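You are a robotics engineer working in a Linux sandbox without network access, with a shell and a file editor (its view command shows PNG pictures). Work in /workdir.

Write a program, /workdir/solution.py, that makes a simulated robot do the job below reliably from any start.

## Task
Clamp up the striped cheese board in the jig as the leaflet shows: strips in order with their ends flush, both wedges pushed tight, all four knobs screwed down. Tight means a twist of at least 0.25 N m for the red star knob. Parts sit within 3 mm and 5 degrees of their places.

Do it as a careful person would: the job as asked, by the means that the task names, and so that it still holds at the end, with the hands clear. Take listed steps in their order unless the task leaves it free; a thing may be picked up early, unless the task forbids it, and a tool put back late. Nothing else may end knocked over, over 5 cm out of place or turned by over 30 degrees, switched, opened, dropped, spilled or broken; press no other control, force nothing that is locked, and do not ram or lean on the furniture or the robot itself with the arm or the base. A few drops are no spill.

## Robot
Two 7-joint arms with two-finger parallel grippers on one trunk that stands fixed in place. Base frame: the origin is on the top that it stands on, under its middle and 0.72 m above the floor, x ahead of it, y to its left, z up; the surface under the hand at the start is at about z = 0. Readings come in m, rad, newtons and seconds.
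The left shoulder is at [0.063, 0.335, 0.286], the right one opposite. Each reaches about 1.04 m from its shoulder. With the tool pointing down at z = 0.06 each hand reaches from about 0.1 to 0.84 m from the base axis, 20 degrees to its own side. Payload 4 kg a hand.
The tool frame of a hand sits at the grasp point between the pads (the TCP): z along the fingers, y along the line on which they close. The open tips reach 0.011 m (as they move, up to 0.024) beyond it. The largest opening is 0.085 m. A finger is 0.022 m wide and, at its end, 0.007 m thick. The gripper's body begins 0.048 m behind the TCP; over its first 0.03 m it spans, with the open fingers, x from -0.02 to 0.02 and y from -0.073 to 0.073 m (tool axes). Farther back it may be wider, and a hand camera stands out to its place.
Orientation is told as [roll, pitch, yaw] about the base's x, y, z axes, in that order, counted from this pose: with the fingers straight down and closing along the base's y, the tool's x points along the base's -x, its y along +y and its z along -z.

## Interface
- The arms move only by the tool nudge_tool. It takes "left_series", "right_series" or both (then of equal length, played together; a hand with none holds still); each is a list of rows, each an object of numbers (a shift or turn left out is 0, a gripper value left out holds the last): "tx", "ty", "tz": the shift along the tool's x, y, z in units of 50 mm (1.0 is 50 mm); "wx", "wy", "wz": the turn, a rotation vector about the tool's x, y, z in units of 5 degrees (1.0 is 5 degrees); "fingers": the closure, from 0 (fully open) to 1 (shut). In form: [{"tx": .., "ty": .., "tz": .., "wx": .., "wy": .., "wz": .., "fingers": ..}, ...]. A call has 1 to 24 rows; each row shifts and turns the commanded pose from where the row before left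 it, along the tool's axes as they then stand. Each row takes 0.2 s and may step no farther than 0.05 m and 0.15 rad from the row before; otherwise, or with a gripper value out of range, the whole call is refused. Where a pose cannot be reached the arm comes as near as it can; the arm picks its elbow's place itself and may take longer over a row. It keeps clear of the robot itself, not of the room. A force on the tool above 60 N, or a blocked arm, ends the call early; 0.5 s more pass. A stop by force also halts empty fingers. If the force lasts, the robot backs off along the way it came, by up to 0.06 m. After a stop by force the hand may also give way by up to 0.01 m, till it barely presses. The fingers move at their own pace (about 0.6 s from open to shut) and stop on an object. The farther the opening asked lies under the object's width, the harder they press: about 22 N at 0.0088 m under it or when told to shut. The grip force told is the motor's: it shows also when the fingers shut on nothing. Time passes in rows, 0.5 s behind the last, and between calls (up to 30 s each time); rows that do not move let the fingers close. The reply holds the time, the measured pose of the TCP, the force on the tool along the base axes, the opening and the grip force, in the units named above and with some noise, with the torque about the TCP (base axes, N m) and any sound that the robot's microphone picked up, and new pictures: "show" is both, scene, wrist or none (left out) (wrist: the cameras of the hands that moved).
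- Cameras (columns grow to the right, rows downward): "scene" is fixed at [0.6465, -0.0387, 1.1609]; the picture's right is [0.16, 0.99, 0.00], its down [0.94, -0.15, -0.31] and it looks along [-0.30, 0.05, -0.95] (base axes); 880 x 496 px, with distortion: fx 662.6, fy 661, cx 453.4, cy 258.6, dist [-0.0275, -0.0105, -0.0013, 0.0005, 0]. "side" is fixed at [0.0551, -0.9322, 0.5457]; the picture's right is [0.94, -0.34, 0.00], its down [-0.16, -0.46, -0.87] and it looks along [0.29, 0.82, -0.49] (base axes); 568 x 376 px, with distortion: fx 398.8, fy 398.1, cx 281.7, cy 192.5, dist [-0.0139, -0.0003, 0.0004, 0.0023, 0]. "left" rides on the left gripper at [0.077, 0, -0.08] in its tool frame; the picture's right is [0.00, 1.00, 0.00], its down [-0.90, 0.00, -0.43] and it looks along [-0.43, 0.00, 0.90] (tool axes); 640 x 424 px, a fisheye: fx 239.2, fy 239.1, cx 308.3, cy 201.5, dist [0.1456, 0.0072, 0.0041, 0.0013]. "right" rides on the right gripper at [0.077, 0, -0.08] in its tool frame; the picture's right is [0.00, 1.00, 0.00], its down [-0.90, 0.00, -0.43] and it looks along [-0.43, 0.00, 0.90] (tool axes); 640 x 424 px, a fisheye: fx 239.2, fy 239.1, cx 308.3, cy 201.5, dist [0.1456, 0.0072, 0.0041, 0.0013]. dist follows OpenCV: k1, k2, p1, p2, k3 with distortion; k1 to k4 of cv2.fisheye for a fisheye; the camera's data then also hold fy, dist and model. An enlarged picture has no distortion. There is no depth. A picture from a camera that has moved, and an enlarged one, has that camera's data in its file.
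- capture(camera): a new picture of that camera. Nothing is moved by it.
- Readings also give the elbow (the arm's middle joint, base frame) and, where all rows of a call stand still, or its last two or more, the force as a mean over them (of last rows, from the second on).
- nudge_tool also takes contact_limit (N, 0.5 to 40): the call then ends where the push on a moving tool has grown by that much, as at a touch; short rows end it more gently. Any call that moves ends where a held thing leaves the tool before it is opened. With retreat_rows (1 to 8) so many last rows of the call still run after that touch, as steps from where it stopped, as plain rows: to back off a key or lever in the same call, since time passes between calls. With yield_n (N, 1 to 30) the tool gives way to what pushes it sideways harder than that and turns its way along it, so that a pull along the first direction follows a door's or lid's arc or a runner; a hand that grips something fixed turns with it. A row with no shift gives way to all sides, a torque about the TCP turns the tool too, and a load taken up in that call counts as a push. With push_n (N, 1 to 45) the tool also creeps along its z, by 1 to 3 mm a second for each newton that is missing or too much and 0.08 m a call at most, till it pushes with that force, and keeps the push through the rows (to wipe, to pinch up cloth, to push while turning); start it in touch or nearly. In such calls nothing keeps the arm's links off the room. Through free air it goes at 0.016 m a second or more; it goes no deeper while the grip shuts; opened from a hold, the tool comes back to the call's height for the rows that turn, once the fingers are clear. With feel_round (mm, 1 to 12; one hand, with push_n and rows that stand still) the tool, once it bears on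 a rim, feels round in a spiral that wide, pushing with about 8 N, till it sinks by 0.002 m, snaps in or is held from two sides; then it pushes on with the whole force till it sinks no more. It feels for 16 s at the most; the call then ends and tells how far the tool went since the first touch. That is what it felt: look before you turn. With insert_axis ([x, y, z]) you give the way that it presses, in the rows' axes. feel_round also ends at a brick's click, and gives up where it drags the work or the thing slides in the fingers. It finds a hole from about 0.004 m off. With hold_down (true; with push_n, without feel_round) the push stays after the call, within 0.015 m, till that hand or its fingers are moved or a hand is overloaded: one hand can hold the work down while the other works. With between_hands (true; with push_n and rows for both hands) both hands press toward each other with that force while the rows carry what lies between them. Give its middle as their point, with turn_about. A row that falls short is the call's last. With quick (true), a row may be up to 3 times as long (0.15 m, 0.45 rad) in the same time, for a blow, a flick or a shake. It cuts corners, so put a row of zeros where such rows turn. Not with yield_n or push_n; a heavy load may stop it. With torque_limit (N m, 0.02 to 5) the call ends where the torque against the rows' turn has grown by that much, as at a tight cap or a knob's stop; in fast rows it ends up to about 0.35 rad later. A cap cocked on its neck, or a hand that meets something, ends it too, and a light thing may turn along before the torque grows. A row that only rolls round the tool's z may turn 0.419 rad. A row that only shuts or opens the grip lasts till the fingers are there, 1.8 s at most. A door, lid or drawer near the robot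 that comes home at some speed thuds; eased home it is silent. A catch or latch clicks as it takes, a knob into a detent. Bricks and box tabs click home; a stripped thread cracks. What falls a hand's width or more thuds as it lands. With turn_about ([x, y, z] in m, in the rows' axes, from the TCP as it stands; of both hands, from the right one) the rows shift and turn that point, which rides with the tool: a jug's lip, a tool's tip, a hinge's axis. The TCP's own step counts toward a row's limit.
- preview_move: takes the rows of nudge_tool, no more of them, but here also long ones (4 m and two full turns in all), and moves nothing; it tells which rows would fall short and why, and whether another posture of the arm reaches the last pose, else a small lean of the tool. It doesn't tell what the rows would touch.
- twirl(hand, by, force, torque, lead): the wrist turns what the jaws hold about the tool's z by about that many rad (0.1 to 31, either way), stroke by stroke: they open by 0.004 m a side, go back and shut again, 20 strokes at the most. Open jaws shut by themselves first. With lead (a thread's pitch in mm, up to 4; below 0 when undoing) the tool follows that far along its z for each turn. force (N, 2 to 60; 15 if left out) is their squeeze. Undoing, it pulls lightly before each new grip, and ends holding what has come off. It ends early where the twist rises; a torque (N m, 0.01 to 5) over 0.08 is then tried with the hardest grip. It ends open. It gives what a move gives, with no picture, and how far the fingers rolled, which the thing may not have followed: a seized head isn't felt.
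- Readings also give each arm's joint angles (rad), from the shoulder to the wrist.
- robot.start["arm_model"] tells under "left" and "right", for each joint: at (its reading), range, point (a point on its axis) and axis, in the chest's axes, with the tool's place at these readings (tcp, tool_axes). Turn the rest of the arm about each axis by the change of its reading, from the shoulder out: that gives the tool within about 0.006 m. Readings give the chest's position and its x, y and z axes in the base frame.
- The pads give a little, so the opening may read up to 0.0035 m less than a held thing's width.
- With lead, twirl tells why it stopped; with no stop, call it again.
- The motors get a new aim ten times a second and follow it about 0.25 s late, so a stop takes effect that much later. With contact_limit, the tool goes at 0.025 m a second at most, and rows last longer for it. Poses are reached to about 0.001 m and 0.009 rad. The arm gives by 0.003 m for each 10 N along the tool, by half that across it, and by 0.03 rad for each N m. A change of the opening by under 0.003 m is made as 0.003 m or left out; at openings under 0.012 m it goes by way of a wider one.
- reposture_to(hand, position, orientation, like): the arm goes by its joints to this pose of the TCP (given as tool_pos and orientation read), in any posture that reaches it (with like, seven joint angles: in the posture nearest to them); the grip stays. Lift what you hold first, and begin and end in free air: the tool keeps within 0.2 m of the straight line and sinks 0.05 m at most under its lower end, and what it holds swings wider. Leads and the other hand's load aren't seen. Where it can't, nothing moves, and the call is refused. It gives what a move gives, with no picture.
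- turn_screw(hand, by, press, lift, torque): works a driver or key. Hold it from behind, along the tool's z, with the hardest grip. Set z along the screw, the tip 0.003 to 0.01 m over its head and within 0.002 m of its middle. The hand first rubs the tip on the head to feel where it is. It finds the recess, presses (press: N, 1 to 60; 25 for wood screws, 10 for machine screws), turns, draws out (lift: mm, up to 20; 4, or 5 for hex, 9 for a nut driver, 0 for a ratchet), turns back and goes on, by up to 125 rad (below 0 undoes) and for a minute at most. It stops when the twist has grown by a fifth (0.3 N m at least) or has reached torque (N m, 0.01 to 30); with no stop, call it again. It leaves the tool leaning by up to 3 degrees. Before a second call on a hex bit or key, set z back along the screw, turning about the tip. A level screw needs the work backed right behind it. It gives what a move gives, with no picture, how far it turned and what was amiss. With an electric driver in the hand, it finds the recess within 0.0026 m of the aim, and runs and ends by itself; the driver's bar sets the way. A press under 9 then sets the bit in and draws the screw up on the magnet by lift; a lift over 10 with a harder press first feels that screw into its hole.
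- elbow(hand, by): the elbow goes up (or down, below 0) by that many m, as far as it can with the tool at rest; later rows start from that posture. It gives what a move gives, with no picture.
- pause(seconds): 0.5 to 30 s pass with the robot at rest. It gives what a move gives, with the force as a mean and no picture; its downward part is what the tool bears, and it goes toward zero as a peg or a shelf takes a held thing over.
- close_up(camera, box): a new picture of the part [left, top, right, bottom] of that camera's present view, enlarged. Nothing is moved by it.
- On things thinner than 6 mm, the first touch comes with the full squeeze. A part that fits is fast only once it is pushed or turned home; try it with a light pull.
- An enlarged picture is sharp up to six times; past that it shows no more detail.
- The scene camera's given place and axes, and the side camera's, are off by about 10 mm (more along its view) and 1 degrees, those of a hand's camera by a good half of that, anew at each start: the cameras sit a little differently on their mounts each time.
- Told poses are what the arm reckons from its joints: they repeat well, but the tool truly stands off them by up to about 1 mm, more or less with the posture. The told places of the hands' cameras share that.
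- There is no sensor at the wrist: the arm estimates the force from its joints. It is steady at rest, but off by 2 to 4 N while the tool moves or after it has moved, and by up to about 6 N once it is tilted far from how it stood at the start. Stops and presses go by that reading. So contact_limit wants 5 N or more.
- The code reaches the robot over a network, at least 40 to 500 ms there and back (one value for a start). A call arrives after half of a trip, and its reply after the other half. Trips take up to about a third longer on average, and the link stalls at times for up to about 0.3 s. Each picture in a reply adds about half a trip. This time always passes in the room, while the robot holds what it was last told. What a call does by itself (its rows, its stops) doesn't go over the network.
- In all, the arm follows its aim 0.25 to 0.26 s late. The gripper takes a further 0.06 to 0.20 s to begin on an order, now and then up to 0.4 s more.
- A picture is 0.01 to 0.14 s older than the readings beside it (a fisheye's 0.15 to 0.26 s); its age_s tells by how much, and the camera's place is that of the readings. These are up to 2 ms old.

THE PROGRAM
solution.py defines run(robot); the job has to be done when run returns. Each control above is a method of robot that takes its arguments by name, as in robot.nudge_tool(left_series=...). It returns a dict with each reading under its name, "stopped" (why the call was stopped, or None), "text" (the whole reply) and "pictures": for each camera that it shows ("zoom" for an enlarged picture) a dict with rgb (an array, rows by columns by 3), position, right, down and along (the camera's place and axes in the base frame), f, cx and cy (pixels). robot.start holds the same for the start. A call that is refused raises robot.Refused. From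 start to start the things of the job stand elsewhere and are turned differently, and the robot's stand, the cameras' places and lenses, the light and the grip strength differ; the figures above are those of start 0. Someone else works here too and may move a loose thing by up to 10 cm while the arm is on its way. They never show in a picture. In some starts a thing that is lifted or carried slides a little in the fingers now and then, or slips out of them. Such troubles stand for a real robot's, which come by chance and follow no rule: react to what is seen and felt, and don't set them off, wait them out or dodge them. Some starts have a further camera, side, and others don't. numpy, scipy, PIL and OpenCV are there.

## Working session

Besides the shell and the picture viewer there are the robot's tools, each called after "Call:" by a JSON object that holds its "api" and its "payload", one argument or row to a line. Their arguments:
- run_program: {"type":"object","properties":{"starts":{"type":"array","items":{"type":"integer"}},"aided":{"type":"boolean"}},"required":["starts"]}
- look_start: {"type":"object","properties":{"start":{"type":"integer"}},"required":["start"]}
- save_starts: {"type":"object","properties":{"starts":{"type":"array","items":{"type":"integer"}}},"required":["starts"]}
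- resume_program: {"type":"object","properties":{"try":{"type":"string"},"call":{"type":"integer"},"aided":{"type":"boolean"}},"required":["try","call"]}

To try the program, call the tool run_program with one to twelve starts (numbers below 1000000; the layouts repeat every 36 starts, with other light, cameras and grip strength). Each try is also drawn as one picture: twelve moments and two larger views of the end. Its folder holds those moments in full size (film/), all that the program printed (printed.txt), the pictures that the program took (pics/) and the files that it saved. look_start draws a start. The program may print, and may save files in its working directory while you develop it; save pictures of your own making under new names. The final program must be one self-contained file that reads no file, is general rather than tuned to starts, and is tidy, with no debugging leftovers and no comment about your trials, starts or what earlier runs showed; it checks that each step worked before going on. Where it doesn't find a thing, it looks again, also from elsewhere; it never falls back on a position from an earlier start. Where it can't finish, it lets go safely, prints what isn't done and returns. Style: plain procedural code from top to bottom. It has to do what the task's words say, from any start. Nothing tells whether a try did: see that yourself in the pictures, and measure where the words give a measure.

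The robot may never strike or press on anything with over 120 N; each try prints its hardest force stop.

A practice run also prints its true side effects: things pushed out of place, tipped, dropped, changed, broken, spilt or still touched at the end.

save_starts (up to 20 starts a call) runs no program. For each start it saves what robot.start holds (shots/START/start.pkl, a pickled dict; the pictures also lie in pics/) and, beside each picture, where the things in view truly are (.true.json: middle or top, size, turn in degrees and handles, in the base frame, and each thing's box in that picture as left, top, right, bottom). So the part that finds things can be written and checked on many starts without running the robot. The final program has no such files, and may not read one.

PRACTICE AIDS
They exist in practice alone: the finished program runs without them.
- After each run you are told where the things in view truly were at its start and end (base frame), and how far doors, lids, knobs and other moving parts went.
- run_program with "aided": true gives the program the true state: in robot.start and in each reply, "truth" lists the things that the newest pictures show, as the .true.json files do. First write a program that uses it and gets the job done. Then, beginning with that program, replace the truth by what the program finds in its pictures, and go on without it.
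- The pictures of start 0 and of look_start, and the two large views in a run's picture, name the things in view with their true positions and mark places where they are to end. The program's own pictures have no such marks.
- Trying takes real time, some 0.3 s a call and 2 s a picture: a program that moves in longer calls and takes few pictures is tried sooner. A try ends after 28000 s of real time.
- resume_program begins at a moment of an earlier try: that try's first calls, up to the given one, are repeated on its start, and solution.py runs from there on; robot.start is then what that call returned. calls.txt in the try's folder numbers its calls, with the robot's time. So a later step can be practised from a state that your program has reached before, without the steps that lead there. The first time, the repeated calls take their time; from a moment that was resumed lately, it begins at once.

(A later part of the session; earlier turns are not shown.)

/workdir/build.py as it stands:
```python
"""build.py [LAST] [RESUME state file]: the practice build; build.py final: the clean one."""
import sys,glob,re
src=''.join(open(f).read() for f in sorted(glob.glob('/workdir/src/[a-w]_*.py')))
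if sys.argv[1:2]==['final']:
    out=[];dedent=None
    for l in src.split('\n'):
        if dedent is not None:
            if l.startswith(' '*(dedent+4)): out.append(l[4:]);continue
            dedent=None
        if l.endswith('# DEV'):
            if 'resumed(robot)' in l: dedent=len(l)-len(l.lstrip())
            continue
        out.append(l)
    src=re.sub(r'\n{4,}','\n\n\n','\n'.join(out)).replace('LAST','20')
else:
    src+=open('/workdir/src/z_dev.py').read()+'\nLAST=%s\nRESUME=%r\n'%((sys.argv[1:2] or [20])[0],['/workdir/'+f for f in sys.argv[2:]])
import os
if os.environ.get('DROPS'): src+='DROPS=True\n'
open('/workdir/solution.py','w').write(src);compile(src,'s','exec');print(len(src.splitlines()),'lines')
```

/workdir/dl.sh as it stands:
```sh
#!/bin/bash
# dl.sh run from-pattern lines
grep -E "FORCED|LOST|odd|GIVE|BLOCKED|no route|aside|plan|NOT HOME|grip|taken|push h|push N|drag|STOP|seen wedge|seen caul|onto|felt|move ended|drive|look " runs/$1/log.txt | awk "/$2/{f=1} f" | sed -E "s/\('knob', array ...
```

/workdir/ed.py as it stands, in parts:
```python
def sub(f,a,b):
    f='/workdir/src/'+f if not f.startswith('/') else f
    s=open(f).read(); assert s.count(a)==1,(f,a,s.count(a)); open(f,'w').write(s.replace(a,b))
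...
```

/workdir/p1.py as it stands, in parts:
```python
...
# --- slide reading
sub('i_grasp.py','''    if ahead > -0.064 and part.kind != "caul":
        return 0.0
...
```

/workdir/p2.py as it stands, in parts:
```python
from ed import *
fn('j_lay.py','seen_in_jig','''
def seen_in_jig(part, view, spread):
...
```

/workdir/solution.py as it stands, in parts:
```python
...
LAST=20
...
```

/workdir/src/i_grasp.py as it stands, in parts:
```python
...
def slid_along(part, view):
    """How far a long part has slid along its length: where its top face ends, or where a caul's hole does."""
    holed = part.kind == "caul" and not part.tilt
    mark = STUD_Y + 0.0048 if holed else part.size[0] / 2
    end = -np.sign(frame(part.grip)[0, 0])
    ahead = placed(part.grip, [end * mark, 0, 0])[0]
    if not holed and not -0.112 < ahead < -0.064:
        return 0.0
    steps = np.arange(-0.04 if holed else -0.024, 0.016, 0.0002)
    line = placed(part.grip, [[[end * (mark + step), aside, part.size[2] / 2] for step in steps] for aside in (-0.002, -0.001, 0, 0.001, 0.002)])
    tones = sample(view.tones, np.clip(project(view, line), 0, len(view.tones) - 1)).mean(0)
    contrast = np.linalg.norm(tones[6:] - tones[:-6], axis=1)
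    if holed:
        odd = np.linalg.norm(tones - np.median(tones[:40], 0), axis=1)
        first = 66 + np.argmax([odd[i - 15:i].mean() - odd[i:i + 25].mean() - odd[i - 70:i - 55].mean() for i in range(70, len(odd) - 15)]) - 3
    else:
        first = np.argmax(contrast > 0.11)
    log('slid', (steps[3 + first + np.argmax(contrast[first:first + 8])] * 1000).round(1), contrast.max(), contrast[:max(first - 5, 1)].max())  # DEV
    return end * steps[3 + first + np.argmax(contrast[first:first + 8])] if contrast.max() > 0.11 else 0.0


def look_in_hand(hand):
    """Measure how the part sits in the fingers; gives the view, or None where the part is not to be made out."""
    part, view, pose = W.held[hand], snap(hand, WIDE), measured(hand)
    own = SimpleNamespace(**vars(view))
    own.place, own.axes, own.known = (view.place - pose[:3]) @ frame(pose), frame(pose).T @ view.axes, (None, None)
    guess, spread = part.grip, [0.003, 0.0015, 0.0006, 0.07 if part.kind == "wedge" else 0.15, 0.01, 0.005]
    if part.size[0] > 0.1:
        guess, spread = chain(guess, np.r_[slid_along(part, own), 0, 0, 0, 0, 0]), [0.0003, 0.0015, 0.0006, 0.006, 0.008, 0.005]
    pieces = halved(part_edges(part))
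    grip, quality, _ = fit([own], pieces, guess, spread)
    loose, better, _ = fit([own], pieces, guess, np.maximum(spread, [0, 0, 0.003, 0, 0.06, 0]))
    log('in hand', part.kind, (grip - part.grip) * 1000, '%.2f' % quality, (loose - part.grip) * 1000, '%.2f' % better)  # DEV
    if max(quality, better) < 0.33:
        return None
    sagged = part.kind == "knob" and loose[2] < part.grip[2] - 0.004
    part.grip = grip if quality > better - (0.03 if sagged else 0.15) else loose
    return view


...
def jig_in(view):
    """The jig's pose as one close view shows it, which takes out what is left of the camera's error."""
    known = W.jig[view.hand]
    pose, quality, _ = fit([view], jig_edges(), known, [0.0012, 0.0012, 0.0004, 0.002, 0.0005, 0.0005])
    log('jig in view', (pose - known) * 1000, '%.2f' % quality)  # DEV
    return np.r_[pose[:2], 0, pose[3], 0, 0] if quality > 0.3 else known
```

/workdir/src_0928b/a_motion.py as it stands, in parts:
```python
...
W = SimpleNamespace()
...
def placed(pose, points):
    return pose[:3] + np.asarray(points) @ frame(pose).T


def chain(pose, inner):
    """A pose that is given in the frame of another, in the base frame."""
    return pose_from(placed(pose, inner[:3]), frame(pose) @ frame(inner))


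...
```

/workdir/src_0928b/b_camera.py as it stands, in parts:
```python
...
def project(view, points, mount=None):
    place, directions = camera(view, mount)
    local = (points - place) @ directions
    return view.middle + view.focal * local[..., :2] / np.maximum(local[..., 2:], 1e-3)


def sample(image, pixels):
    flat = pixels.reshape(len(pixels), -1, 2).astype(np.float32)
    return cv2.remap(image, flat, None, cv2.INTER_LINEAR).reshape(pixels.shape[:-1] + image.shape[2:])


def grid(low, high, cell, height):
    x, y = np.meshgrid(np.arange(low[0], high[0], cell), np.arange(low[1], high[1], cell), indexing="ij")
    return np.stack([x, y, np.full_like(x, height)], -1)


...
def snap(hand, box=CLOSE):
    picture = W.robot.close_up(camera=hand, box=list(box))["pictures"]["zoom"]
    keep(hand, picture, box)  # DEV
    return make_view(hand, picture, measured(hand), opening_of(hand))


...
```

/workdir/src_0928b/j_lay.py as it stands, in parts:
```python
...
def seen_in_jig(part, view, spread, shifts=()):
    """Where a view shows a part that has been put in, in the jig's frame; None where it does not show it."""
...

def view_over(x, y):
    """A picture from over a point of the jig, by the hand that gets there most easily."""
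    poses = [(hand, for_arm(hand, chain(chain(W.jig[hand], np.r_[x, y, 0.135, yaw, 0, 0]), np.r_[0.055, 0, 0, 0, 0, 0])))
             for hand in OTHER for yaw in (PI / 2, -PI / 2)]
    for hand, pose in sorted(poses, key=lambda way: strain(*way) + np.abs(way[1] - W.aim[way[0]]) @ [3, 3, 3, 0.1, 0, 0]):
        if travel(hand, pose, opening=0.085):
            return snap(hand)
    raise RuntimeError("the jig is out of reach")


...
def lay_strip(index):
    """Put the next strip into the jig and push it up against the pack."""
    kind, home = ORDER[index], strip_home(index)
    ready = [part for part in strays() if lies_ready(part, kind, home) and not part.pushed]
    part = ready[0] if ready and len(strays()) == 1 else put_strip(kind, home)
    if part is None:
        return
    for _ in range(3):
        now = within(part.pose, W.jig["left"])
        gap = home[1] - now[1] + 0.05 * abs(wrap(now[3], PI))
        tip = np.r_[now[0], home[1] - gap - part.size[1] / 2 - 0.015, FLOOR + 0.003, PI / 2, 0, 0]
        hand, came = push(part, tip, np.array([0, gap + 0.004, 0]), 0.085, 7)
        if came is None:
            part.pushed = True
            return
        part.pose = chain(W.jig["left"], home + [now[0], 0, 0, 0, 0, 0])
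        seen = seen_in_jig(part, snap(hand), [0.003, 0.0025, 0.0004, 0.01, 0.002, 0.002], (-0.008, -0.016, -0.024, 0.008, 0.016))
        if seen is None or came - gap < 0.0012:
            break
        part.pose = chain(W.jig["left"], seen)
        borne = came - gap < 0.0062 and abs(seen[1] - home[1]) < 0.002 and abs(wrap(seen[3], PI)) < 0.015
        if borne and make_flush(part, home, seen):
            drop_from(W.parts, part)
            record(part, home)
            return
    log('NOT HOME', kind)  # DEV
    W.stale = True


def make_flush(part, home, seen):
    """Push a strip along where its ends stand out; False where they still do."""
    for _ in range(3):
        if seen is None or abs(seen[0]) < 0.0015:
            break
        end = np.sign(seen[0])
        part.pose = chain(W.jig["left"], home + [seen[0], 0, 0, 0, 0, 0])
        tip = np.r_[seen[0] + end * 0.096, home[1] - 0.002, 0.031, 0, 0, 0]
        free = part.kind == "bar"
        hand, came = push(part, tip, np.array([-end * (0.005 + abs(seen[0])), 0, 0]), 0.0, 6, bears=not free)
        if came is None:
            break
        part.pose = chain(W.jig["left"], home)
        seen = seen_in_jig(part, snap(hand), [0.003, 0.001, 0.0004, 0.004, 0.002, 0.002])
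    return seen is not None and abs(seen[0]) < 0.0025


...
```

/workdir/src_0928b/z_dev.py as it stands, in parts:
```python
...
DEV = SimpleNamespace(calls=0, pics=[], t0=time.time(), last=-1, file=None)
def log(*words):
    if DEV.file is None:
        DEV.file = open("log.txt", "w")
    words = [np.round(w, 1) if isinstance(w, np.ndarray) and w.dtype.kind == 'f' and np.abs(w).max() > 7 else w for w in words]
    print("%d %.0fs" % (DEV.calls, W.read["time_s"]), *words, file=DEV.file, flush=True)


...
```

```bash
cd /workdir && ./dl.sh 043_start82 "walnut" 40 | head -60; grep -n "slid " runs/043_start82/log.txt | head -40
```

```text
63 134s plan left walnut [ 0.333 0.425 0.015 0.149 0. -0.003] hold [ 0. 0. 0.023 3.142 -0. 0. ] 0.03 cost 2.77 True
66 168s look walnut [ -0.7 1.5 0.7 4. -12.7 1.8] 0 0.73
69 173s grip walnut 14.1 for 14.0 19.9 [-0.229 0.216 0.171 -1.161 -0. -3. ]
88 205s plan left maple [ 0.317 0.471 0.015 -0.045 0. -0.016] hold [ 0. 0. 0.023 3.142 -0. 0. ] 0.032 cost 2.78 True
91 210s look maple [ -0.4 1.6 3. 2.1 -33.2 13.5] 0 0.80
94 216s grip maple 16.0 for 16.0 19.9 [ 0.184 0.179 -0.177 -2.226 0. 2. ]
113 248s plan left padauk [0.347 0.349 0.015 0.015 0. 0.013] hold [ 0. 0. 0.023 3.142 -0. 0. ] 0.028 cost 2.78 True
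116 253s look padauk [ 0.4 1.1 4.1 4.2 -43.1 -14.9] 0 0.70
119 259s grip padauk 12.2 for 12.0 20.3 [ 0.116 0.112 -0.483 -1.166 2. -2. ]
138 290s plan left maple [ 0.153 -0.094 0.009 2.687 0. 0. ] hold [ 0. 0. 0.023 0. -0. 0. ] 0.032 cost 2.94 True
141 297s look maple [-1.8 2. 3. 0.1 36.5 0.4] 0 0.82
144 302s grip maple 16.0 for 16.0 19.8 [-0.392 -0.02 -0.176 -2.326 3. -2. ]
163 334s plan left walnut [0.219 0.537 0.009 0.042 0. 0.037] hold [ 0.015 -0. 0.023 3.142 -0. 0. ] 0.03 cost 3.30 True
166 340s look walnut [ -0. 1.4 2.3 7.2 -11.2 -37.8] 0 0.76
169 346s grip walnut 14.1 for 14.0 20.2 [-0.248 -0.305 -0.73 1.803 -2. -2. ]
228 440s plan right cherry [ 0.338 -0.184 0.015 3.12 0. 0.003] hold [ 0. 0. 0.022 0. -0. 0. ] 0.046 cost 2.86 True
233 451s look cherry [-0.2 -0.8 2.1 0.2 24.5 -5.2] 0 0.79
236 457s grip cherry 30.0 for 30.0 19.4 [-0.153 -0.399 -0.013 1.227 0. 2. ]
255 490s plan right walnut [ 0.318 -0.243 0.015 0.066 0. 0.006] hold [ 0. 0. 0.023 3.142 -0. 0. ] 0.025 cost 3.11 True
258 495s look walnut [-0.3 0.1 0.1 -2.4 -9.1 -7.1] 0 0.70
261 501s grip walnut 14.1 for 14.0 20.0 [ 0.593 -0.148 -0.329 -2.584 -2. -2. ]
280 532s plan left maple [ 0.325 0.289 0.015 2.929 0. -0.012] hold [ 0. 0. 0.023 0. -0. 0. ] 0.032 cost 2.88 True
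285 543s look maple [-0.1 0.4 3. 4.9 35.5 14.5] 0 0.80
288 549s grip maple 16.0 for 16.0 19.5 [ 0.457 0.059 0.323 3.142 -2. 2. ]
307 581s plan right padauk [ 0.329 -0.282 0.015 0.051 0. -0.025] hold [ 0. 0. 0.023 3.142 -0. 0. ] 0.028 cost 2.81 True
312 593s look padauk [ 0.2 0.5 3.9 2.6 -45. 25. ] 0 0.67
315 599s grip padauk 12.2 for 12.0 19.6 [-0.332 -0.07 -0.183 -1.556 0. -0. ]
334 631s plan right maple [ 0.327 -0.346 0.014 0.004 0. 0.048] hold [ 0. 0. 0.021 3.142 -0. 0. ] 0.035 cost 3.43 False
337 636s look maple [ -0.1 0.7 4.7 1. -39.4 -46.7] 0 0.73
337 636s plan right maple [ 0.327 -0.345 0.016 0.005 0. 0.002] hold [ 0. 0. 0.023 3.142 -0. 0. ] 0.032 cost 2.95 True
340 639s look maple [ 0.2 0. 2.8 -0.1 -38.7 -1.7] 0 0.77
343 645s grip maple 16.0 for 16.0 19.8 [-0.153 0.217 0.024 -1.99 2. 2. ]
362 677s plan right walnut [ 0.29 0.234 0.009 -0.002 -0. -0.007] hold [-0.058 0. 0.023 3.142 -0. 0. ] 0.03 cost 2.30 False
369 700s plan right walnut [ 0.29 0.234 0.009 -0.002 -0. -0.007] hold [-0.058 0. 0.023 3.142 -0. 0. ] 0.03 cost 4.84 True
372 705s look walnut [ 3.5 1.5 1.6 -12.9 -4.8 7.1] 0 0.76
375 710s grip walnut 14.1 for 14.0 19.6 [ 0.5 -0.363 -0.63 -0.595 0. -0. ]
407 767s plan right bar [ 0.379 -0.398 0.015 0.066 0. -0.045] hold [ 0. 0. 0.024 3.142 -0. 0. ] 0.034 cost 3.91 True
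410 772s look bar [ -0. -0. 1.6 1.5 -26.7 -27.9] 0 0.76
413 778s grip bar 17.9 for 18.0 19.9 [ 0.12 -0.276 -0.047 -3.454 -2. 0. ]
429 805s plan right wedge [ 0.572 -0.297 0.016 0.219 0. -0.006] hold [ 0. 0. 0.031 3.142 -0. 0. ] 0.0345 cost 0.73 True
25:73 179s slid -0.8 1.4871151 0.048049744
29:77 187s slid 4.9 [0.6, 0.6, -1.6] True
39:98 222s slid -0.8 1.4959697 0.029224455
43:102 230s slid 5.7 [0.4, -1.2, -3.1] True
53:123 265s slid -0.2 1.4862983 0.036945697
57:127 273s slid 5.4 [-1.8, -0.5, -1.7] True
67:148 308s slid -0.0 1.4932268 0.028973276
71:152 316s slid 5.5 [-0.3, 0.0, -1.6] True
81:173 353s slid -22.0 0.046679184 0.014669494
85:177 360s slid 11.1 [0.7, 0.6, -2.0] False
115:240 463s slid -0.4 1.4665755 0.03281921
119:244 472s slid 5.2 [0.8, 1.8, -1.1] True
129:265 507s slid 0.2 1.528196 0.028869448
133:269 515s slid 6.3 [-0.1, 0.7, -1.2] True
143:292 555s slid -0.4 0.89893997 0.046954717
147:296 563s slid 5.7 [1.1, -0.7, -1.8] True
157:319 605s slid -0.4 1.4418154 0.03696834
161:323 612s slid 5.3 [-0.6, 0.9, -0.9] True
175:347 651s slid -0.2 0.7359236 0.032951415
179:351 658s slid 5.2 [-1.6, 1.1, -0.2] True
213:417 785s slid -0.2 1.224859 0.025345605
307:497 935s slid -1.4 1.2364116 1.2364116
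349:595 1157s slid -1.0 1.2757996 1.2757996
402:691 1392s slid 8.4 0.6888965 0.6888965
445:790 1624s slid -0.4 1.2369398 1.2369398
491:887 1858s slid 5.8 0.81226075 0.63114434
540:983 2091s slid 4.8 0.8443435 0.7916782
582:1079 2305s slid -1.2 1.1783943 1.1783943
624:1175 2516s slid -1.0 1.2047656 1.2047656
681:1272 2759s slid -1.4 0.75937074 0.75937074
689:1290 2795s slid -0.4 1.1649455 1.1649455
730:1387 3021s slid 5.0 0.7987173 0.5949484
770:1483 3249s slid -1.2 1.4667332 1.4667332
824:1580 3486s slid -0.8 1.2744292 1.2744292
864:1676 3714s slid -0.8 1.2437844 1.2437844
909:1772 3942s slid -0.6 1.3208737 1.3208737
962:1868 4179s slid -0.8 1.3539873 1.3539873
```

```bash
cd /workdir && cp -r src src_0928c && python - <<'EOF'
from ed import *
sub('i_grasp.py','''    """How far a long part has slid along its length: where its top face ends, or where a caul's hole does."""''',
'''    """How far a long part has slid along its length, going by where its top face or a caul's hole ends; None where no end is near its place."""''')
sub('i_grasp.py','''    return end * steps[3 + first + np.argmax(contrast[first:first + 8])] if contrast.max() > 0.11 else 0.0''',
'''    if contrast.max() <= 0.11:
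        return 0.0 if holed else None
    return end * steps[3 + first + np.argmax(contrast[first:first + 8])]''')
sub('i_grasp.py','''        guess, spread = chain(guess, np.r_[slid_along(part, own), 0, 0, 0, 0, 0]), [0.0003, 0.0015, 0.0006, 0.006, 0.008, 0.005]''',
'''        slid = slid_along(part, own)
        if slid is None:
            W.stale = True
            return None
        guess, spread = chain(guess, np.r_[slid, 0, 0, 0, 0, 0]), [0.0003, 0.0015, 0.0006, 0.006, 0.008, 0.005]''')
sub('j_lay.py','''def view_over(x, y):''','''def seen_strip(part, view, spread, shifts=()):
    """Where a view shows a strip that has been put in; None where its top face does not run unbroken from end to end there."""
    place = seen_in_jig(part, view, spread, shifts)
    if place is None:
        return None
    half = part.size[0] / 2 - 0.004
    line = project(view, placed(chain(jig_in(view), place), grid([-half, -0.002], [half, 0.0021], 0.0004, part.size[2] / 2)))
    tones, clear = sample(view.tones, np.clip(line, 0, len(view.tones) - 1)).mean(1), sample(view.clear, line).min(1) > 0.99
    breaks = np.linalg.norm(tones[6:] - tones[:-6], axis=1) * (clear[6:] & clear[:-6])
    log('breaks %.2f' % breaks.max())  # DEV
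    return place if breaks.max() < 0.25 else None


def view_over(x, y):''')
sub('j_lay.py','seen = seen_in_jig(part, snap(hand), [0.003, 0.0025,','seen = seen_strip(part, snap(hand), [0.003, 0.0025,')
sub('j_lay.py','seen = seen_in_jig(part, snap(hand), [0.003, 0.001, 0.0004, 0.004, 0.002, 0.002])','seen = seen_strip(part, snap(hand), [0.003, 0.001, 0.0004, 0.004, 0.002, 0.002])')
EOF
ls runs/043_start82/ | head -50; cat src/z_dev.py; sed -n 75,112p runs/043_start82/log.txt
```

```text
calls.txt
d.pkl
film
film.png
log.txt
pics
printed.txt
solution.py
state_1031.pkl
state_1127.pkl
state_113.pkl
state_1224.pkl
state_1278.pkl
state_1339.pkl
state_138.pkl
state_1435.pkl
state_1532.pkl
state_1628.pkl
state_163.pkl
state_1724.pkl
state_1820.pkl
state_228.pkl
state_255.pkl
state_280.pkl
state_307.pkl
state_334.pkl
state_337.pkl
state_362.pkl
state_369.pkl
state_407.pkl
state_429.pkl
state_446.pkl
state_467.pkl
state_484.pkl
state_547.pkl
state_63.pkl
state_643.pkl
state_742.pkl
state_839.pkl
state_88.pkl
state_935.pkl


import pickle, time, traceback, os, glob
np.set_printoptions(precision=3, suppress=True, linewidth=220)
DEV = SimpleNamespace(calls=0, pics=[], t0=time.time(), last=-1, file=None)


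def log(*words):
    if DEV.file is None:
        DEV.file = open("log.txt", "w")
    words = [np.round(w, 1) if isinstance(w, np.ndarray) and w.dtype.kind == 'f' and np.abs(w).max() > 7 else w for w in words]
    print("%d %.0fs" % (DEV.calls, W.read["time_s"]), *words, file=DEV.file, flush=True)


def note(name, arguments):
    DEV.calls += 1
    why = W.read["stopped"]
    extra = [line for line in W.read["text"].splitlines() if line.startswith(("sound", "heard", "microphone"))]
    if (why and "as was asked" not in why and "twist" not in why) or extra:
        log("STOP", name, why, extra)


def keep(hand, picture, box):
    DEV.calls += 1
    import inspect
    tag = inspect.stack()[2].function
    held = W.held[hand]
    DEV.pics.append(dict(tag="%d %s" % (DEV.calls, tag), hand=hand, pose=measured(hand), width=opening_of(hand), q=W.read[hand + "_joint angles"],
                         grip=held and (held.kind, held.grip.copy(), held.tilt), laid=len(W.laid),
                         pic={**picture, "rgb": cv2.imencode(".jpg", picture["rgb"], [1, 97, cv2.IMWRITE_JPEG_SAMPLING_FACTOR, cv2.IMWRITE_JPEG_SAMPLING_FACTOR_444])[1]}))


def checkpoint():
    if DEV.calls != DEV.last:
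        DEV.last = DEV.calls
        log("== CHECKPOINT", len(W.laid), "real %.0f" % (time.time() - DEV.t0), np.round([W.read[h + "_joint angles"][2] for h in OTHER], 2))
        pickle.dump({k: v for k, v in vars(W).items() if k not in ("robot", "read")}, open("state_%d.pkl" % DEV.calls, "wb"))
        pickle.dump(DEV.pics, open("d.pkl", "wb"))


def resumed(robot):
    if robot.start["time_s"] < 1:
        return False
    def off(f):
        aim = pickle.load(open(f, "rb"))["aim"]
        stamp = [l for l in open(os.path.dirname(f) + "/log.txt") if l.startswith(f.split("_")[-1][:-4] + " ") and "CHECKPOINT" in l][0]
        return abs(float(stamp.split()[1][:-1]) - robot.start["time_s"]) + 1000 * sum(np.abs(aim[h][:3] - robot.start[h + "_tool_pos"]).sum() for h in OTHER)
    file = min(RESUME, key=off)
    print("resumed", file[13:], "%.1f" % off(file))
    vars(W).update(pickle.load(open(file, "rb")))
    W.robot, W.read = robot, robot.start
    vars(W).setdefault("misses", 0)
    for part in W.parts + W.laid:
        if not hasattr(part, "tilt"): part.tilt = PI / 2 * part.on_side
        vars(part).setdefault("tight", False)
    DEV.calls = int(file.split("_")[-1][:-4])
    return True


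plain_run = run


def run(robot):
    try:
        plain_run(robot)
    except Exception:
        log(traceback.format_exc())
        print(traceback.format_exc()[-600:])
    pickle.dump(DEV.pics, open("d.pkl", "wb"))
    print("time %.0f real %.0f" % (W.read["time_s"], time.time() - DEV.t0), W.surveys, "surveys")


DROPS = False
DEV.dice, DEV.drops, DEV.dropped = None, 0, {}
plain_travel, plain_run_down, plain_tighten, plain_stock = travel, run_down, tighten_knob, take_stock


def travel(hand, goal, opening=None):
    import inspect
    part = W.held[hand]
    if DROPS and part and inspect.stack()[1].function == "bring":
        if DEV.dice is None:
            DEV.dice = np.random.default_rng(int(abs(W.jig["left"][0] * 1e9)))
            DEV.first = DEV.dice.choice([0, 6, 11, 11])
        n = len(W.laid)
        chance = (0.04 if n < 11 else 0.25 if n < 12 else 0.5 if n < 14 else 0.7 if n < 16 else 0.4) * 0.2 ** DEV.dropped.get(n, 0)
        poses = route(hand, goal, opening)
        if poses and DEV.dice.random() < chance:
            DEV.dropped[n] = DEV.dropped.get(n, 0) + 1
            other = OTHER[hand]
            if np.abs(W.aim[other] - rest_pose(other)).max() > 0.01:
                rest(other)
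            line = np.concatenate([between(a, b, 0.02, 0.1) for a, b in zip([W.aim[hand]] + poses, poses)])
            close = np.flatnonzero(np.linalg.norm(line[:, :2] - W.jig["left"][:2], axis=1) < 0.19)
            k = DEV.dice.choice(close) if len(close) and DEV.dice.random() < 0.8 else DEV.dice.integers(len(line))
            move(hand, *line[:k + 1])
            move(hand, *line[k + 1:k + 5:2], opening=min(0.085, opening_of(hand) + 0.02))
            move(hand, opening=0.0)
            log("FORCED", part.kind, within(measured(hand), W.jig["left"])[:4])
            return False
    return plain_travel(hand, goal, opening)


def run_down(hand, part):
    if not DROPS:
        return plain_run_down(hand, part)
    move(hand, raised(W.aim[hand], HOVER))
    rest(hand)
    part.tight = True


def tighten_knob(part):
    if not DROPS:
        plain_tighten(part)


def take_stock(views):
    plain_stock(views)
    DEV.idle = (getattr(DEV, "idle", [])[-7:] + [len(W.laid)])
    if DROPS and (W.misses > 4 or DEV.idle == [len(W.laid)] * 8):
        checkpoint()
        raise RuntimeError("stuck")
    log("odd", [(p.kind, within(p.pose, W.jig["left"]), round(p.tilt, 1), round(float(p.score), 2)) for p in W.parts if p.tilt or p.pose[2] > 0.02 or p.score < 0.42], "LACK", lacking(W.parts + W.laid))
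163 334s seen maple [ 0.3 62.2 26.4  3.3  0.3 -0.4] 1.09 True
163 334s == CHECKPOINT 4 real 549 [ 0.05 -0.09]
163 334s plan left walnut [0.219 0.537 0.009 0.042 0.    0.037] hold [ 0.015 -0.     0.023  3.142 -0.     0.   ] 0.03 cost 3.30 True
166 340s look walnut [ -0.    1.4   2.3   7.2 -11.2 -37.8] 0 0.76
166 340s settled [-0.5 -0.1 -2.3 -0.1 11.2 -0. ] [218.1 538.5   9.5  48.8   0.   -1. ]
169 346s grip walnut 14.1 for 14.0 20.2 [-0.248 -0.305 -0.73   1.803 -2.    -2.   ]
173 353s slid -22.0 0.046679184 0.014669494
173 353s in hand walnut [ 0.274  0.829 -0.509 -1.488  2.903  0.3  ] 0.34 [-0.1  0.9 -1.2 -3.6 49.1  0.1] 0.43
173 353s jig in view [ 0.373  0.183 -0.55   1.208  0.147  0.079] 0.61
175 357s down [-0.22   0.117  1.818 -2.453  5.098 -0.304] [0.1, 0.3, -0.2]
177 360s slid 11.1 [0.7, 0.6, -2.0] False
180 364s push left [ 0.     0.007  0.032  4.712 -0.     0.   ] cost 1.98
185 375s pushed 24.6 of 22.0 [1.2, -8.7, -1.4] False
188 378s jig in view [ 0.164 -0.197 -0.417  0.611  0.068  0.101] 0.66
188 378s seen walnut [-9.6 47.2 26.9  5.4 -0.2 -0.1] 0.69 True
188 378s push left [-0.01   0.025  0.032  4.712 -0.     0.   ] cost 1.55
193 387s pushed 6.5 of 4.3 [1.3, -7.0, -3.0] False
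196 390s jig in view [-0.014 -0.204 -0.515  0.807  0.063  0.033] 0.66
196 390s seen walnut [-10.2  47.4  27.4   5.1   0.   -0.1] 0.73 True
196 390s push left [-0.01   0.025  0.032  4.712 -0.     0.   ] cost 1.55
201 398s pushed 5.3 of 4.1 [0.6, -2.8, -1.3] True
204 401s jig in view [-0.008 -0.16  -0.508  0.702  0.057 -0.012] 0.67
204 401s seen walnut [-10.   47.5  28.1   6.   -0.    0. ] 0.74 True
204 401s push left [-0.106  0.042  0.056  3.142  0.    -0.12 ] cost 4.15
209 413s pushed 21.8 of 15.0 [-1.0, 0.9, 0.3] False
212 416s jig in view [ 0.549 -0.205  0.044  2.503  0.05   0.14 ] 0.64
212 416s seen walnut [-3.5 47.1 27.6  1.9 -0.   0. ] 0.73 True
212 416s push left [-0.099  0.042  0.056  3.142  0.    -0.12 ] cost 3.64
217 425s pushed 15.3 of 8.5 [0.5, 0.1, -1.1] False
220 428s jig in view [ 0.398 -0.172  0.065  2.609  0.048  0.143] 0.65
220 428s seen walnut [-1.7 47.1 27.6  1.3 -0.1  0. ] 0.81 True
220 428s push left [-0.098  0.042  0.056  3.142  0.    -0.12 ] cost 3.64
225 437s pushed 13.4 of 6.7 [2.5, 0.3, -1.0] False
228 440s jig in view [ 0.481 -0.232  0.102  2.523  0.049  0.15 ] 0.65
228 440s seen walnut [-0.7 47.2 27.6  0.9 -0.1  0. ] 0.79 True
228 440s == CHECKPOINT 5 real 672 [-0.69 -0.09]
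228 440s plan right cherry [ 0.338 -0.184  0.015  3.12   0.     0.003] hold [ 0.     0.     0.022  0.    -0.     0.   ] 0.046 cost 2.86 True
233 451s look cherry [-0.2 -0.8  2.1  0.2 24.5 -5.2] 0 0.79
```

```bash
cd /workdir && python build.py 6 runs/043_start82/state_163.pkl
```

```text
2229 lines
```

Call:
{"api": "resume_program", "payload": {
  "try": "043_start82",
  "call": 163
}}

```text
start 82: the program ran to its end; ended at 562 s after 108 calls; force stops 0; side effects: none; picture: runs/044_start82/film.png
truly, at the start (base frame, m): walnut strip middle [0.335, 0.427, 0.016], turned -81.0 degrees; maple strip middle [0.151, -0.093, 0.01], turned -116.0 degrees; padauk strip middle [0.349, 0.351, 0.016], turned -89.0 degrees; maple strip middle [0.325, -0.345, 0.016], turned -90.0 degrees; walnut strip middle [0.219, 0.54, 0.01], turned 93.0 degrees; cherry strip middle [0.336, -0.184, 0.016], turned -91.0 degrees; walnut strip middle [0.342, 0.234, 0.01], turned -90.0 degrees; maple strip middle [0.318, 0.474, 0.016], turned 88.0 degrees; padauk strip middle [0.327, -0.281, 0.016], turned -87.0 degrees; maple strip middle [0.326, 0.29, 0.016], turned -102.0 degrees; walnut strip middle [0.316, -0.242, 0.016], turned -86.0 degrees; pressure bar middle [0.377, -0.397, 0.015], turned 94.0 degrees; yellow wedge middle [0.461, -0.12, 0.016], turned 114.0 degrees; clamping caul middle [0.509, 0.068, 0.012], turned -92.0 degrees; yellow wedge middle [0.57, -0.296, 0.016], turned -78.0 degrees; clamping caul middle [0.494, -0.329, 0.012], turned 87.0 degrees
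truly, at the end (base frame, m): walnut strip middle [0.348, 0.175, 0.028], turned -90.0 degrees; maple strip middle [0.348, 0.132, 0.028], turned -90.0 degrees; padauk strip middle [0.348, 0.146, 0.028], turned -90.0 degrees; maple strip middle [0.325, -0.345, 0.016], turned -90.0 degrees; walnut strip middle [0.21, 0.011, 0.01], turned 0.0 degrees; cherry strip middle [0.348, 0.095, 0.028], turned -90.0 degrees; walnut strip middle [0.342, 0.234, 0.01], turned -90.0 degrees; maple strip middle [0.348, 0.16, 0.028], turned 90.0 degrees; padauk strip middle [0.327, -0.281, 0.016], turned -87.0 degrees; maple strip middle [0.326, 0.29, 0.016], turned -102.0 degrees; walnut strip middle [0.348, 0.117, 0.028], turned -90.0 degrees; pressure bar middle [0.377, -0.397, 0.015], turned 94.0 degrees; yellow wedge middle [0.461, -0.12, 0.016], turned 114.0 degrees; clamping caul middle [0.509, 0.068, 0.012], turned -92.0 degrees; yellow wedge middle [0.57, -0.296, 0.016], turned -78.0 degrees; clamping caul middle [0.494, -0.329, 0.012], turned 87.0 degrees
resumed /043_start82/state_163.pkl 1.9
Not done: walnut strip 7, maple strip 8, padauk strip 9, maple strip 10, walnut strip 11, pressure bar, wedge 1, wedge 2, caul 1, caul 2, knob 1, knob 2, knob 3, knob 4, tightening the wedges
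time 562 real 668 2 surveys
```

```bash
cd /workdir && cut -c1-170 runs/044_start82/log.txt | head -70
```

```text
163 334s == CHECKPOINT 4 real 338 [ 0.05 -0.09]
163 334s plan left walnut [0.219 0.537 0.009 0.042 0.    0.037] hold [ 0.015 -0.     0.023  3.142 -0.     0.   ] 0.03 cost 3.30 True
166 340s look walnut [ -0.1   1.4   2.5   7.9 -13.1 -38.7] 0 0.76
166 340s settled [-0.5 -0.1 -2.5 -0.  13.1 -0. ] [218.  538.5   9.5  49.5   0.   -1.9]
169 346s grip walnut 14.1 for 14.0 19.5 [-0.192  0.168 -0.43   0.104  2.     2.   ]
173 353s slid -22.2 0.057268023 0.034613434
173 353s aside left [ 0.21   0.056  0.032 -4.712 -0.     0.   ]
179 366s == CHECKPOINT 4 real 384 [-1.16 -0.09]
179 366s SURVEY
217 436s lies [0.47  0.405 0.011] [0.754 0.468 0.456 0.332] edges 0.46 12.0
217 436s lies [0.451 0.526 0.011] [0.748 0.51  0.439 0.31 ] edges 0.45 12.2
217 436s lies [0.538 0.338 0.011] [0.709 0.492 0.444 0.288] edges 0.42 13.2
217 436s lies [0.468 0.268 0.011] [0.7   0.485 0.445 0.291] edges 0.48 15.4
217 436s space wedge [ 0.116 -0.192  0.009  0.438  0.     0.   ] 0.46
217 436s space wedge [ 0.109 -0.185  0.05   0.265  0.01   0.   ] 0.10
217 436s space wedge [ 0.224 -0.368  0.01   0.466 -0.036  0.   ] 0.00
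217 436s   -> [ 0.113 -0.19   0.014 -2.732 -0.018 -0.004] 0 0.39
217 436s   -> [ 0.113 -0.19   0.014 -2.731 -0.02  -0.004] 0 0.40
217 436s stock 16 of 16 min 0.39860829099650164 []
217 436s odd [('wedge', array([ 0.113, -0.19 ,  0.016, -2.731, -0.   , -0.004]), 0, 0.4)] LACK []
217 436s plan right walnut [ 0.318 -0.243  0.015  0.065  0.     0.012] hold [ 0.     0.     0.023  3.142 -0.     0.   ] 0.025 cost 3.13 True
220 470s look walnut [ -0.1   0.3   0.1  -0.8  -4.1 -15.2] 0 0.68
220 470s settled [ 0.004 -0.005 -0.139 -0.103  4.139 -0.   ] [ 317.8 -242.7   15.5   63.8   -0.    -3.3]
223 477s grip walnut 14.1 for 14.0 20.0 [ 0.063  0.166 -0.529 -1.181  2.     2.   ]
227 483s slid -0.0 1.4384388 0.029279755
227 483s in hand walnut [-0.4  0.1 -0.9 -0.3 10.2 -0.1] 0.73 [-0.4  0.1 -0.5 -0.5 37.  -0. ] 0.76
227 483s jig in view [-0.169  0.286  0.314  2.1    0.115 -0.238] 0.61
229 488s down [ 0.162 -0.715 -1.486  4.114 -3.237 -1.953] [0.2, 2.4, 0.9]
231 491s slid 6.4 [-0.9, 1.7, -0.4] True
234 495s push right [ 0.     0.007  0.032  4.712 -0.     0.   ] cost 1.96
239 506s pushed 22.3 of 22.0 [-0.4, -1.4, 0.8] True
242 509s jig in view [ 0.025  0.189  0.147  1.275 -0.035 -0.65 ] 0.55
242 509s seen walnut [-0.3 47.1 26.4 -0.8  0.   0.4] 1.23 True
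242 509s jig in view [ 0.025  0.189  0.147  1.275 -0.035 -0.65 ] 0.55
242 509s breaks 0.06
242 509s == CHECKPOINT 5 real 600 [-0.01 -0.74]
242 509s plan right cherry [ 0.338 -0.184  0.015  3.123  0.    -0.009] hold [ 0.     0.     0.022  0.    -0.     0.   ] 0.046 cost 2.86 True
245 514s look cherry [ 0.  -0.1  2.3 -2.4 25.6  9.1] 0 0.75
245 514s settled [ -0.1  -0.   -2.3   0.3 -25.6  -0. ] [ 337.8 -184.6   15.5 3120.7   -0.     0.2]
248 520s grip cherry 30.0 for 30.0 20.0 [ 0.08  -0.201 -0.413  1.254  0.     0.   ]
252 526s slid -0.2 1.4618202 0.030023865
252 526s in hand cherry [ 0.033 -0.156  0.195 -3.027  1.837 -0.07 ] 0.78 [ 0.03  -0.156  0.185 -3.053  2.891 -0.064] 0.78
252 526s jig in view [-0.066 -0.015  0.074  1.874  0.088 -0.161] 0.58
254 531s down [ 0.594  0.265 -0.416  1.651  3.837 -2.065] [-0.2, 1.0, 0.8]
256 534s slid 5.7 [-0.6, 0.9, -1.3] True
259 538s push right [ 0.    -0.023  0.032  4.712 -0.     0.   ] cost 1.97
264 549s pushed 22.4 of 22.0 [0.2, -0.1, 0.7] True
267 552s jig in view [-0.094  0.097 -0.037  1.438 -0.027 -0.581] 0.44
267 552s seen cherry [-0.4 24.9 26.6 -1.  -0.3  0.2] 1.26 True
267 552s jig in view [-0.094  0.097 -0.037  1.438 -0.027 -0.581] 0.44
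267 552s breaks 0.04
267 552s == CHECKPOINT 6 real 659 [-0.01 -0.76]
```

```bash
cd /workdir && python build.py final && python - <<'EOF'
import ast,builtins,re
s=open('solution.py').read();t=ast.parse(s)
top={n.name for n in t.body if isinstance(n,ast.FunctionDef)}
for n in t.body:
    if isinstance(n,ast.Assign):
        for x in ast.walk(n):
            if isinstance(x,ast.Name) and isinstance(x.ctx,ast.Store): top.add(x.id)
    if isinstance(n,(ast.Import,ast.ImportFrom)):
        top|={(a.asname or a.name).split('.')[0] for a in n.names}
loads={x.id for x in ast.walk(t) if isinstance(x,ast.Name) and isinstance(x.ctx,ast.Load)}
print('unused top',top-loads)
for f in t.body:
    if isinstance(f,ast.FunctionDef):
        st={x.id for x in ast.walk(f) if isinstance(x,ast.Name) and isinstance(x.ctx,ast.Store)}|{a.arg for x in ast.walk(f) if isinstance(x,ast.arguments) for a in x.args+x.kwonlyargs+[y for y in (x.vararg,x.kwarg) if y]}|{x.name for x in ast.walk(f) if isinstance(x,(ast.FunctionDef,ast.ExceptHandler)) and x is not f and x.name}
        ld={x.id for x in ast.walk(f) if isinstance(x,ast.Name) and isinstance(x.ctx,ast.Load)}
        u=ld-st-top-set(dir(builtins))
        if u: print('undefined',f.name,u)
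        v=st-ld-{'_'}
        if v: print('unused',f.name,v)
print([l for l in s.split('\n') if re.search(r'DEV|log\(|pickle|open\(|LAST|truth',l) and 'np.log' not in l])
print([l for l in s.split('\n') if '#' in l and not l.startswith('# ----')])
print(max(map(len,s.split('\n'))))
EOF
sed -n 1,60p solution.py; tail -32 solution.py
```

```text
2055 lines
unused top {'run'}
[]
['# How far the arm gives sideways for each newton.', '# The jig, in its own frame: x along the strips toward the end stop, y toward the fence.', "# From the jig's middle to that of a tight wedge: a millimetre deeper than the leaflet draws it, so that the two all but meet.", '# A stroke on a knob ends at this twist, which is well over what counts as tight.', "# A knob's turn from one lobe to the next, its thread's pitch, and how far it runs down the stud.", '# The low rails that are screwed down beside it: x, y and length.', "# The jig's floor, fence, front rail and end stop, and those rails: x, y, their sizes, and the top.", "# How far the bench reaches beyond the jig's middle.", '# From the fence outward.', '# For each kind of part: colour, length, width, height and how many there are.', '# How far a knob is tipped over in each way it can lie (on its hub, on hub and rim, on its edge, on its face),', '# and how high its middle then is.', '# The tilts that mark a wedge which stands on its thick end or on its thin one, and the slopes at which one may lean on something.', '# For each colour: brightness, red over green, green over blue (logarithms, after white balance).', '# The other colours that a kind takes on in glare or under a tinted light, and how much they count.', "# Parts of a hand camera's view: ahead of the fingers, round them, and from the picture's top down to them.", '# What the program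 knows at the moment.']
156
"""Clamp up the striped cheese board in its jig, as the leaflet shows.

The hand cameras are calibrated on the jig, the loose parts are found by colour and outline, and every
part is looked at before it is taken, in the hand, and where it has been put.
"""
from itertools import product
from types import SimpleNamespace

import cv2
import numpy as np
from scipy.optimize import least_squares
from scipy.spatial.transform import Rotation

PI = np.pi
DOWN = np.diag([-1.0, 1.0, -1.0])
SHOULDER = {"left": np.array([0.063, 0.335, 0.286]), "right": np.array([0.063, -0.335, 0.286])}
OTHER = {"left": "right", "right": "left"}
SIDE = {"left": 1.0, "right": -1.0}
UPPER_ARM, FOREARM, WRIST, HOVER = 0.4208, 0.3143, 0.3095, 0.08

# How far the arm gives sideways for each newton.
GIVE = 0.00065

# The jig, in its own frame: x along the strips toward the end stop, y toward the fence.
FLOOR, TOP, PACK, FENCE, STOP = 0.018, 0.036, 0.037, 0.1122, 0.0803
PEG_X, PEG_Y = 0.024, -0.1035
STUD_X, STUD_Y, STUD_TOP = 0.066, 0.136, 0.076
TAPER = np.arctan(0.0045 / 0.05)

# From the jig's middle to that of a tight wedge: a millimetre deeper than the leaflet draws it, so that the two all but meet.
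WEDGE_IN = 0.026

# A stroke on a knob ends at this twist, which is well over what counts as tight.
TORQUE = 0.6

# A knob's turn from one lobe to the next, its thread's pitch, and how far it runs down the stud.
LOBE, PITCH, THREAD = 2 * PI / 5, 0.00125, 0.0075

# The low rails that are screwed down beside it: x, y and length.
RAILS = [(x, y, length) for x in (-0.065, 0.035) for y, length in ((0.3135, 0.277), (-0.325, 0.304))]

# The jig's floor, fence, front rail and end stop, and those rails: x, y, their sizes, and the top.
BLOCKS = [(0, -0.005, 0.196, 0.234, FLOOR), (0, 0.1312, 0.196, 0.038, TOP), (0, -0.136, 0.196, 0.028, TOP),
          (0.089, 0.028, 0.018, 0.168, 0.0295)] + [(x, y, 0.016, length, 0.006) for x, y, length in RAILS]

# How far the bench reaches beyond the jig's middle.
BENCH = (0.395, 0.495)

# From the fence outward.
ORDER = ["walnut", "maple", "padauk", "maple", "walnut", "cherry", "walnut", "maple", "padauk", "maple", "walnut", "bar"]

# For each kind of part: colour, length, width, height and how many there are.
KINDS = {
    "caul": ("pale", 0.296, 0.022, 0.024, 2), "maple": ("pale", 0.160, 0.016, 0.019, 4),
    "walnut": ("walnut", 0.160, 0.014, 0.019, 4), "padauk": ("red", 0.160, 0.012, 0.019, 2),
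    "cherry": ("cherry", 0.160, 0.030, 0.019, 1), "bar": ("blue", 0.160, 0.018, 0.018, 1),
    "wedge": ("yellow", 0.050, 0.021, 0.032, 2), "knob": ("red", 0.038, 0.0365, 0.022, 4),
}

# How far a knob is tipped over in each way it can lie (on its hub, on hub and rim, on its edge, on its face),
        if len(W.laid) == 20:
            for knob in W.laid[16:]:
                tighten_knob(knob)
    else:
        tighten_knob(next(knob for knob in W.laid[16:] if not knob.tight))


def not_done():
    """The steps of the leaflet that are still open."""
    steps = [f"{kind} strip {i + 1}" for i, kind in enumerate(ORDER[:-1])] + ["pressure bar"]
    steps += [f"{kind} {i + 1}" for kind in ("wedge", "caul", "knob") for i in range(KINDS[kind][4])]
    loose = ["the wedges"] * W.shaken + [f"knob {i + 1}" for i, knob in enumerate(W.laid[16:]) if not knob.tight]
    return steps[len(W.laid):] + ["tightening " + name for name in loose]


def run(robot):
    begin(robot)
    try:
        raise_arms()
        first_survey()
        fewest, tries = len(not_done()), 0
        while not_done():
            next_step()
            fewest, tries = min(fewest, len(not_done())), 0 if len(not_done()) < fewest else tries + 1
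            if tries > 15:
                raise RuntimeError("the next step does not succeed")
    except (RuntimeError, robot.Refused) as reason:
        print("Stopped:", reason)
    for hand in OTHER:
        set_aside(hand)
        rest(hand)
    print("Not done: " + ", ".join(not_done()) if not_done() else "The board is clamped up.")
```

View /workdir/runs/043_start75/film.png

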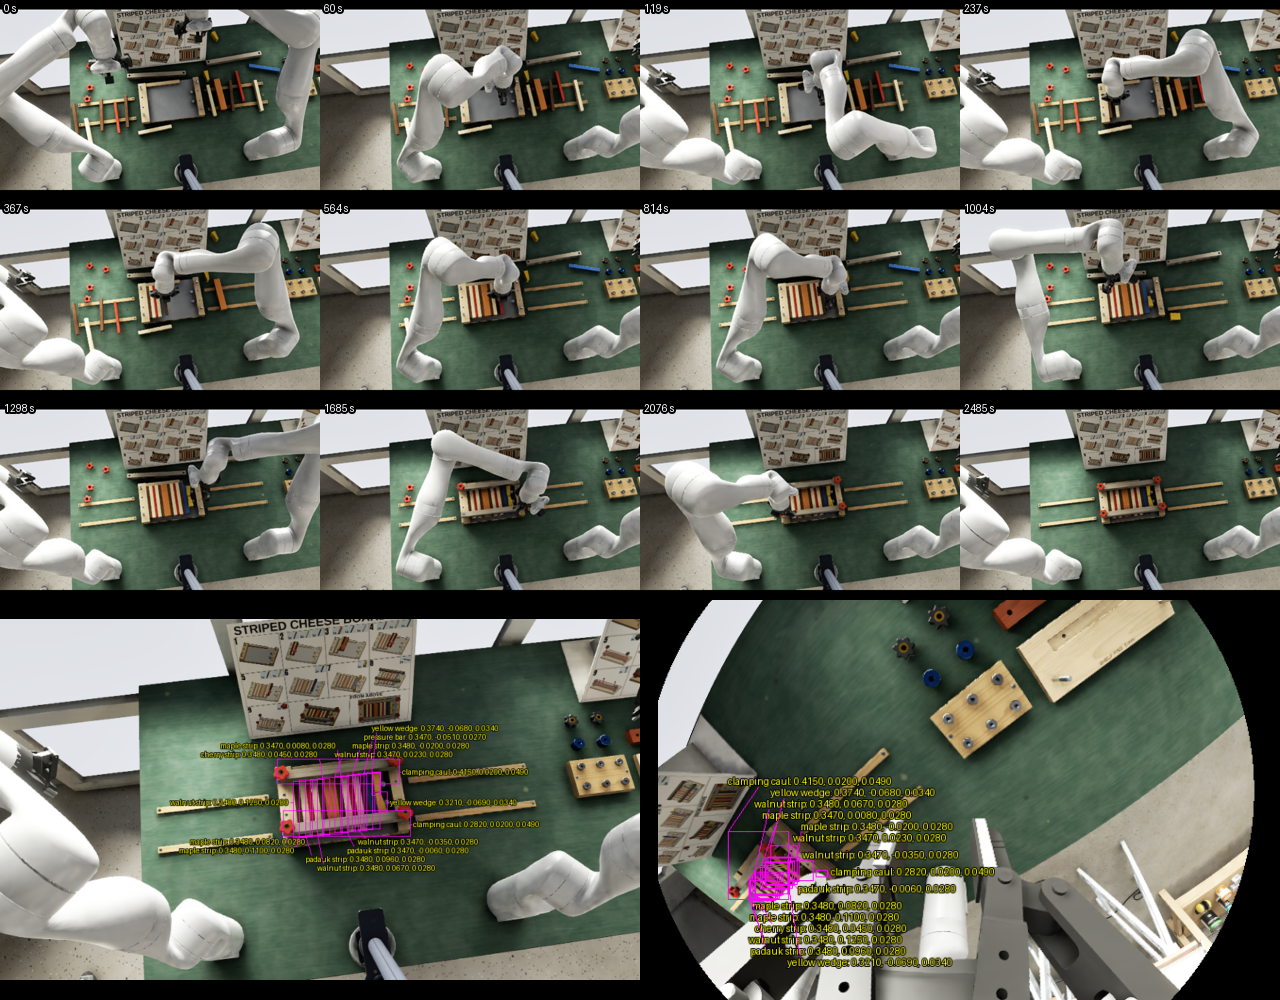

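```bash
cd /workdir && ls runs/043_start75/film runs/043_start75/pics | head -30; python -c "
from PIL import Image;import glob
for f in sorted(glob.glob('runs/043_start75/film/*'))[-3:]: print(f,Image.open(f).size)"
```

```text
runs/043_start75/film:
00_0s.png
01_60s.png
02_119s.png
03_237s.png
04_367s.png
05_564s.png
06_814s.png
07_1004s.png
08_1298s.png
09_1685s.png
10_2076s.png
11_2485s.png

runs/043_start75/pics:
000_left.json
000_left.png
000_right.json
000_right.png
000_scene.json
000_scene.png
000_side.json
000_side.png
008_zoom.json
008_zoom.png
011_zoom.json
011_zoom.png
013_zoom.json
013_zoom.png
016_zoom.json
runs/043_start75/film/09_1685s.png (640, 400)
runs/043_start75/film/10_2076s.png (640, 400)
runs/043_start75/film/11_2485s.png (640, 400)
```

```bash
cd /workdir && cp solution.py final_v1.py && cp -r src src_final_v1
```

```text
(no output)
```

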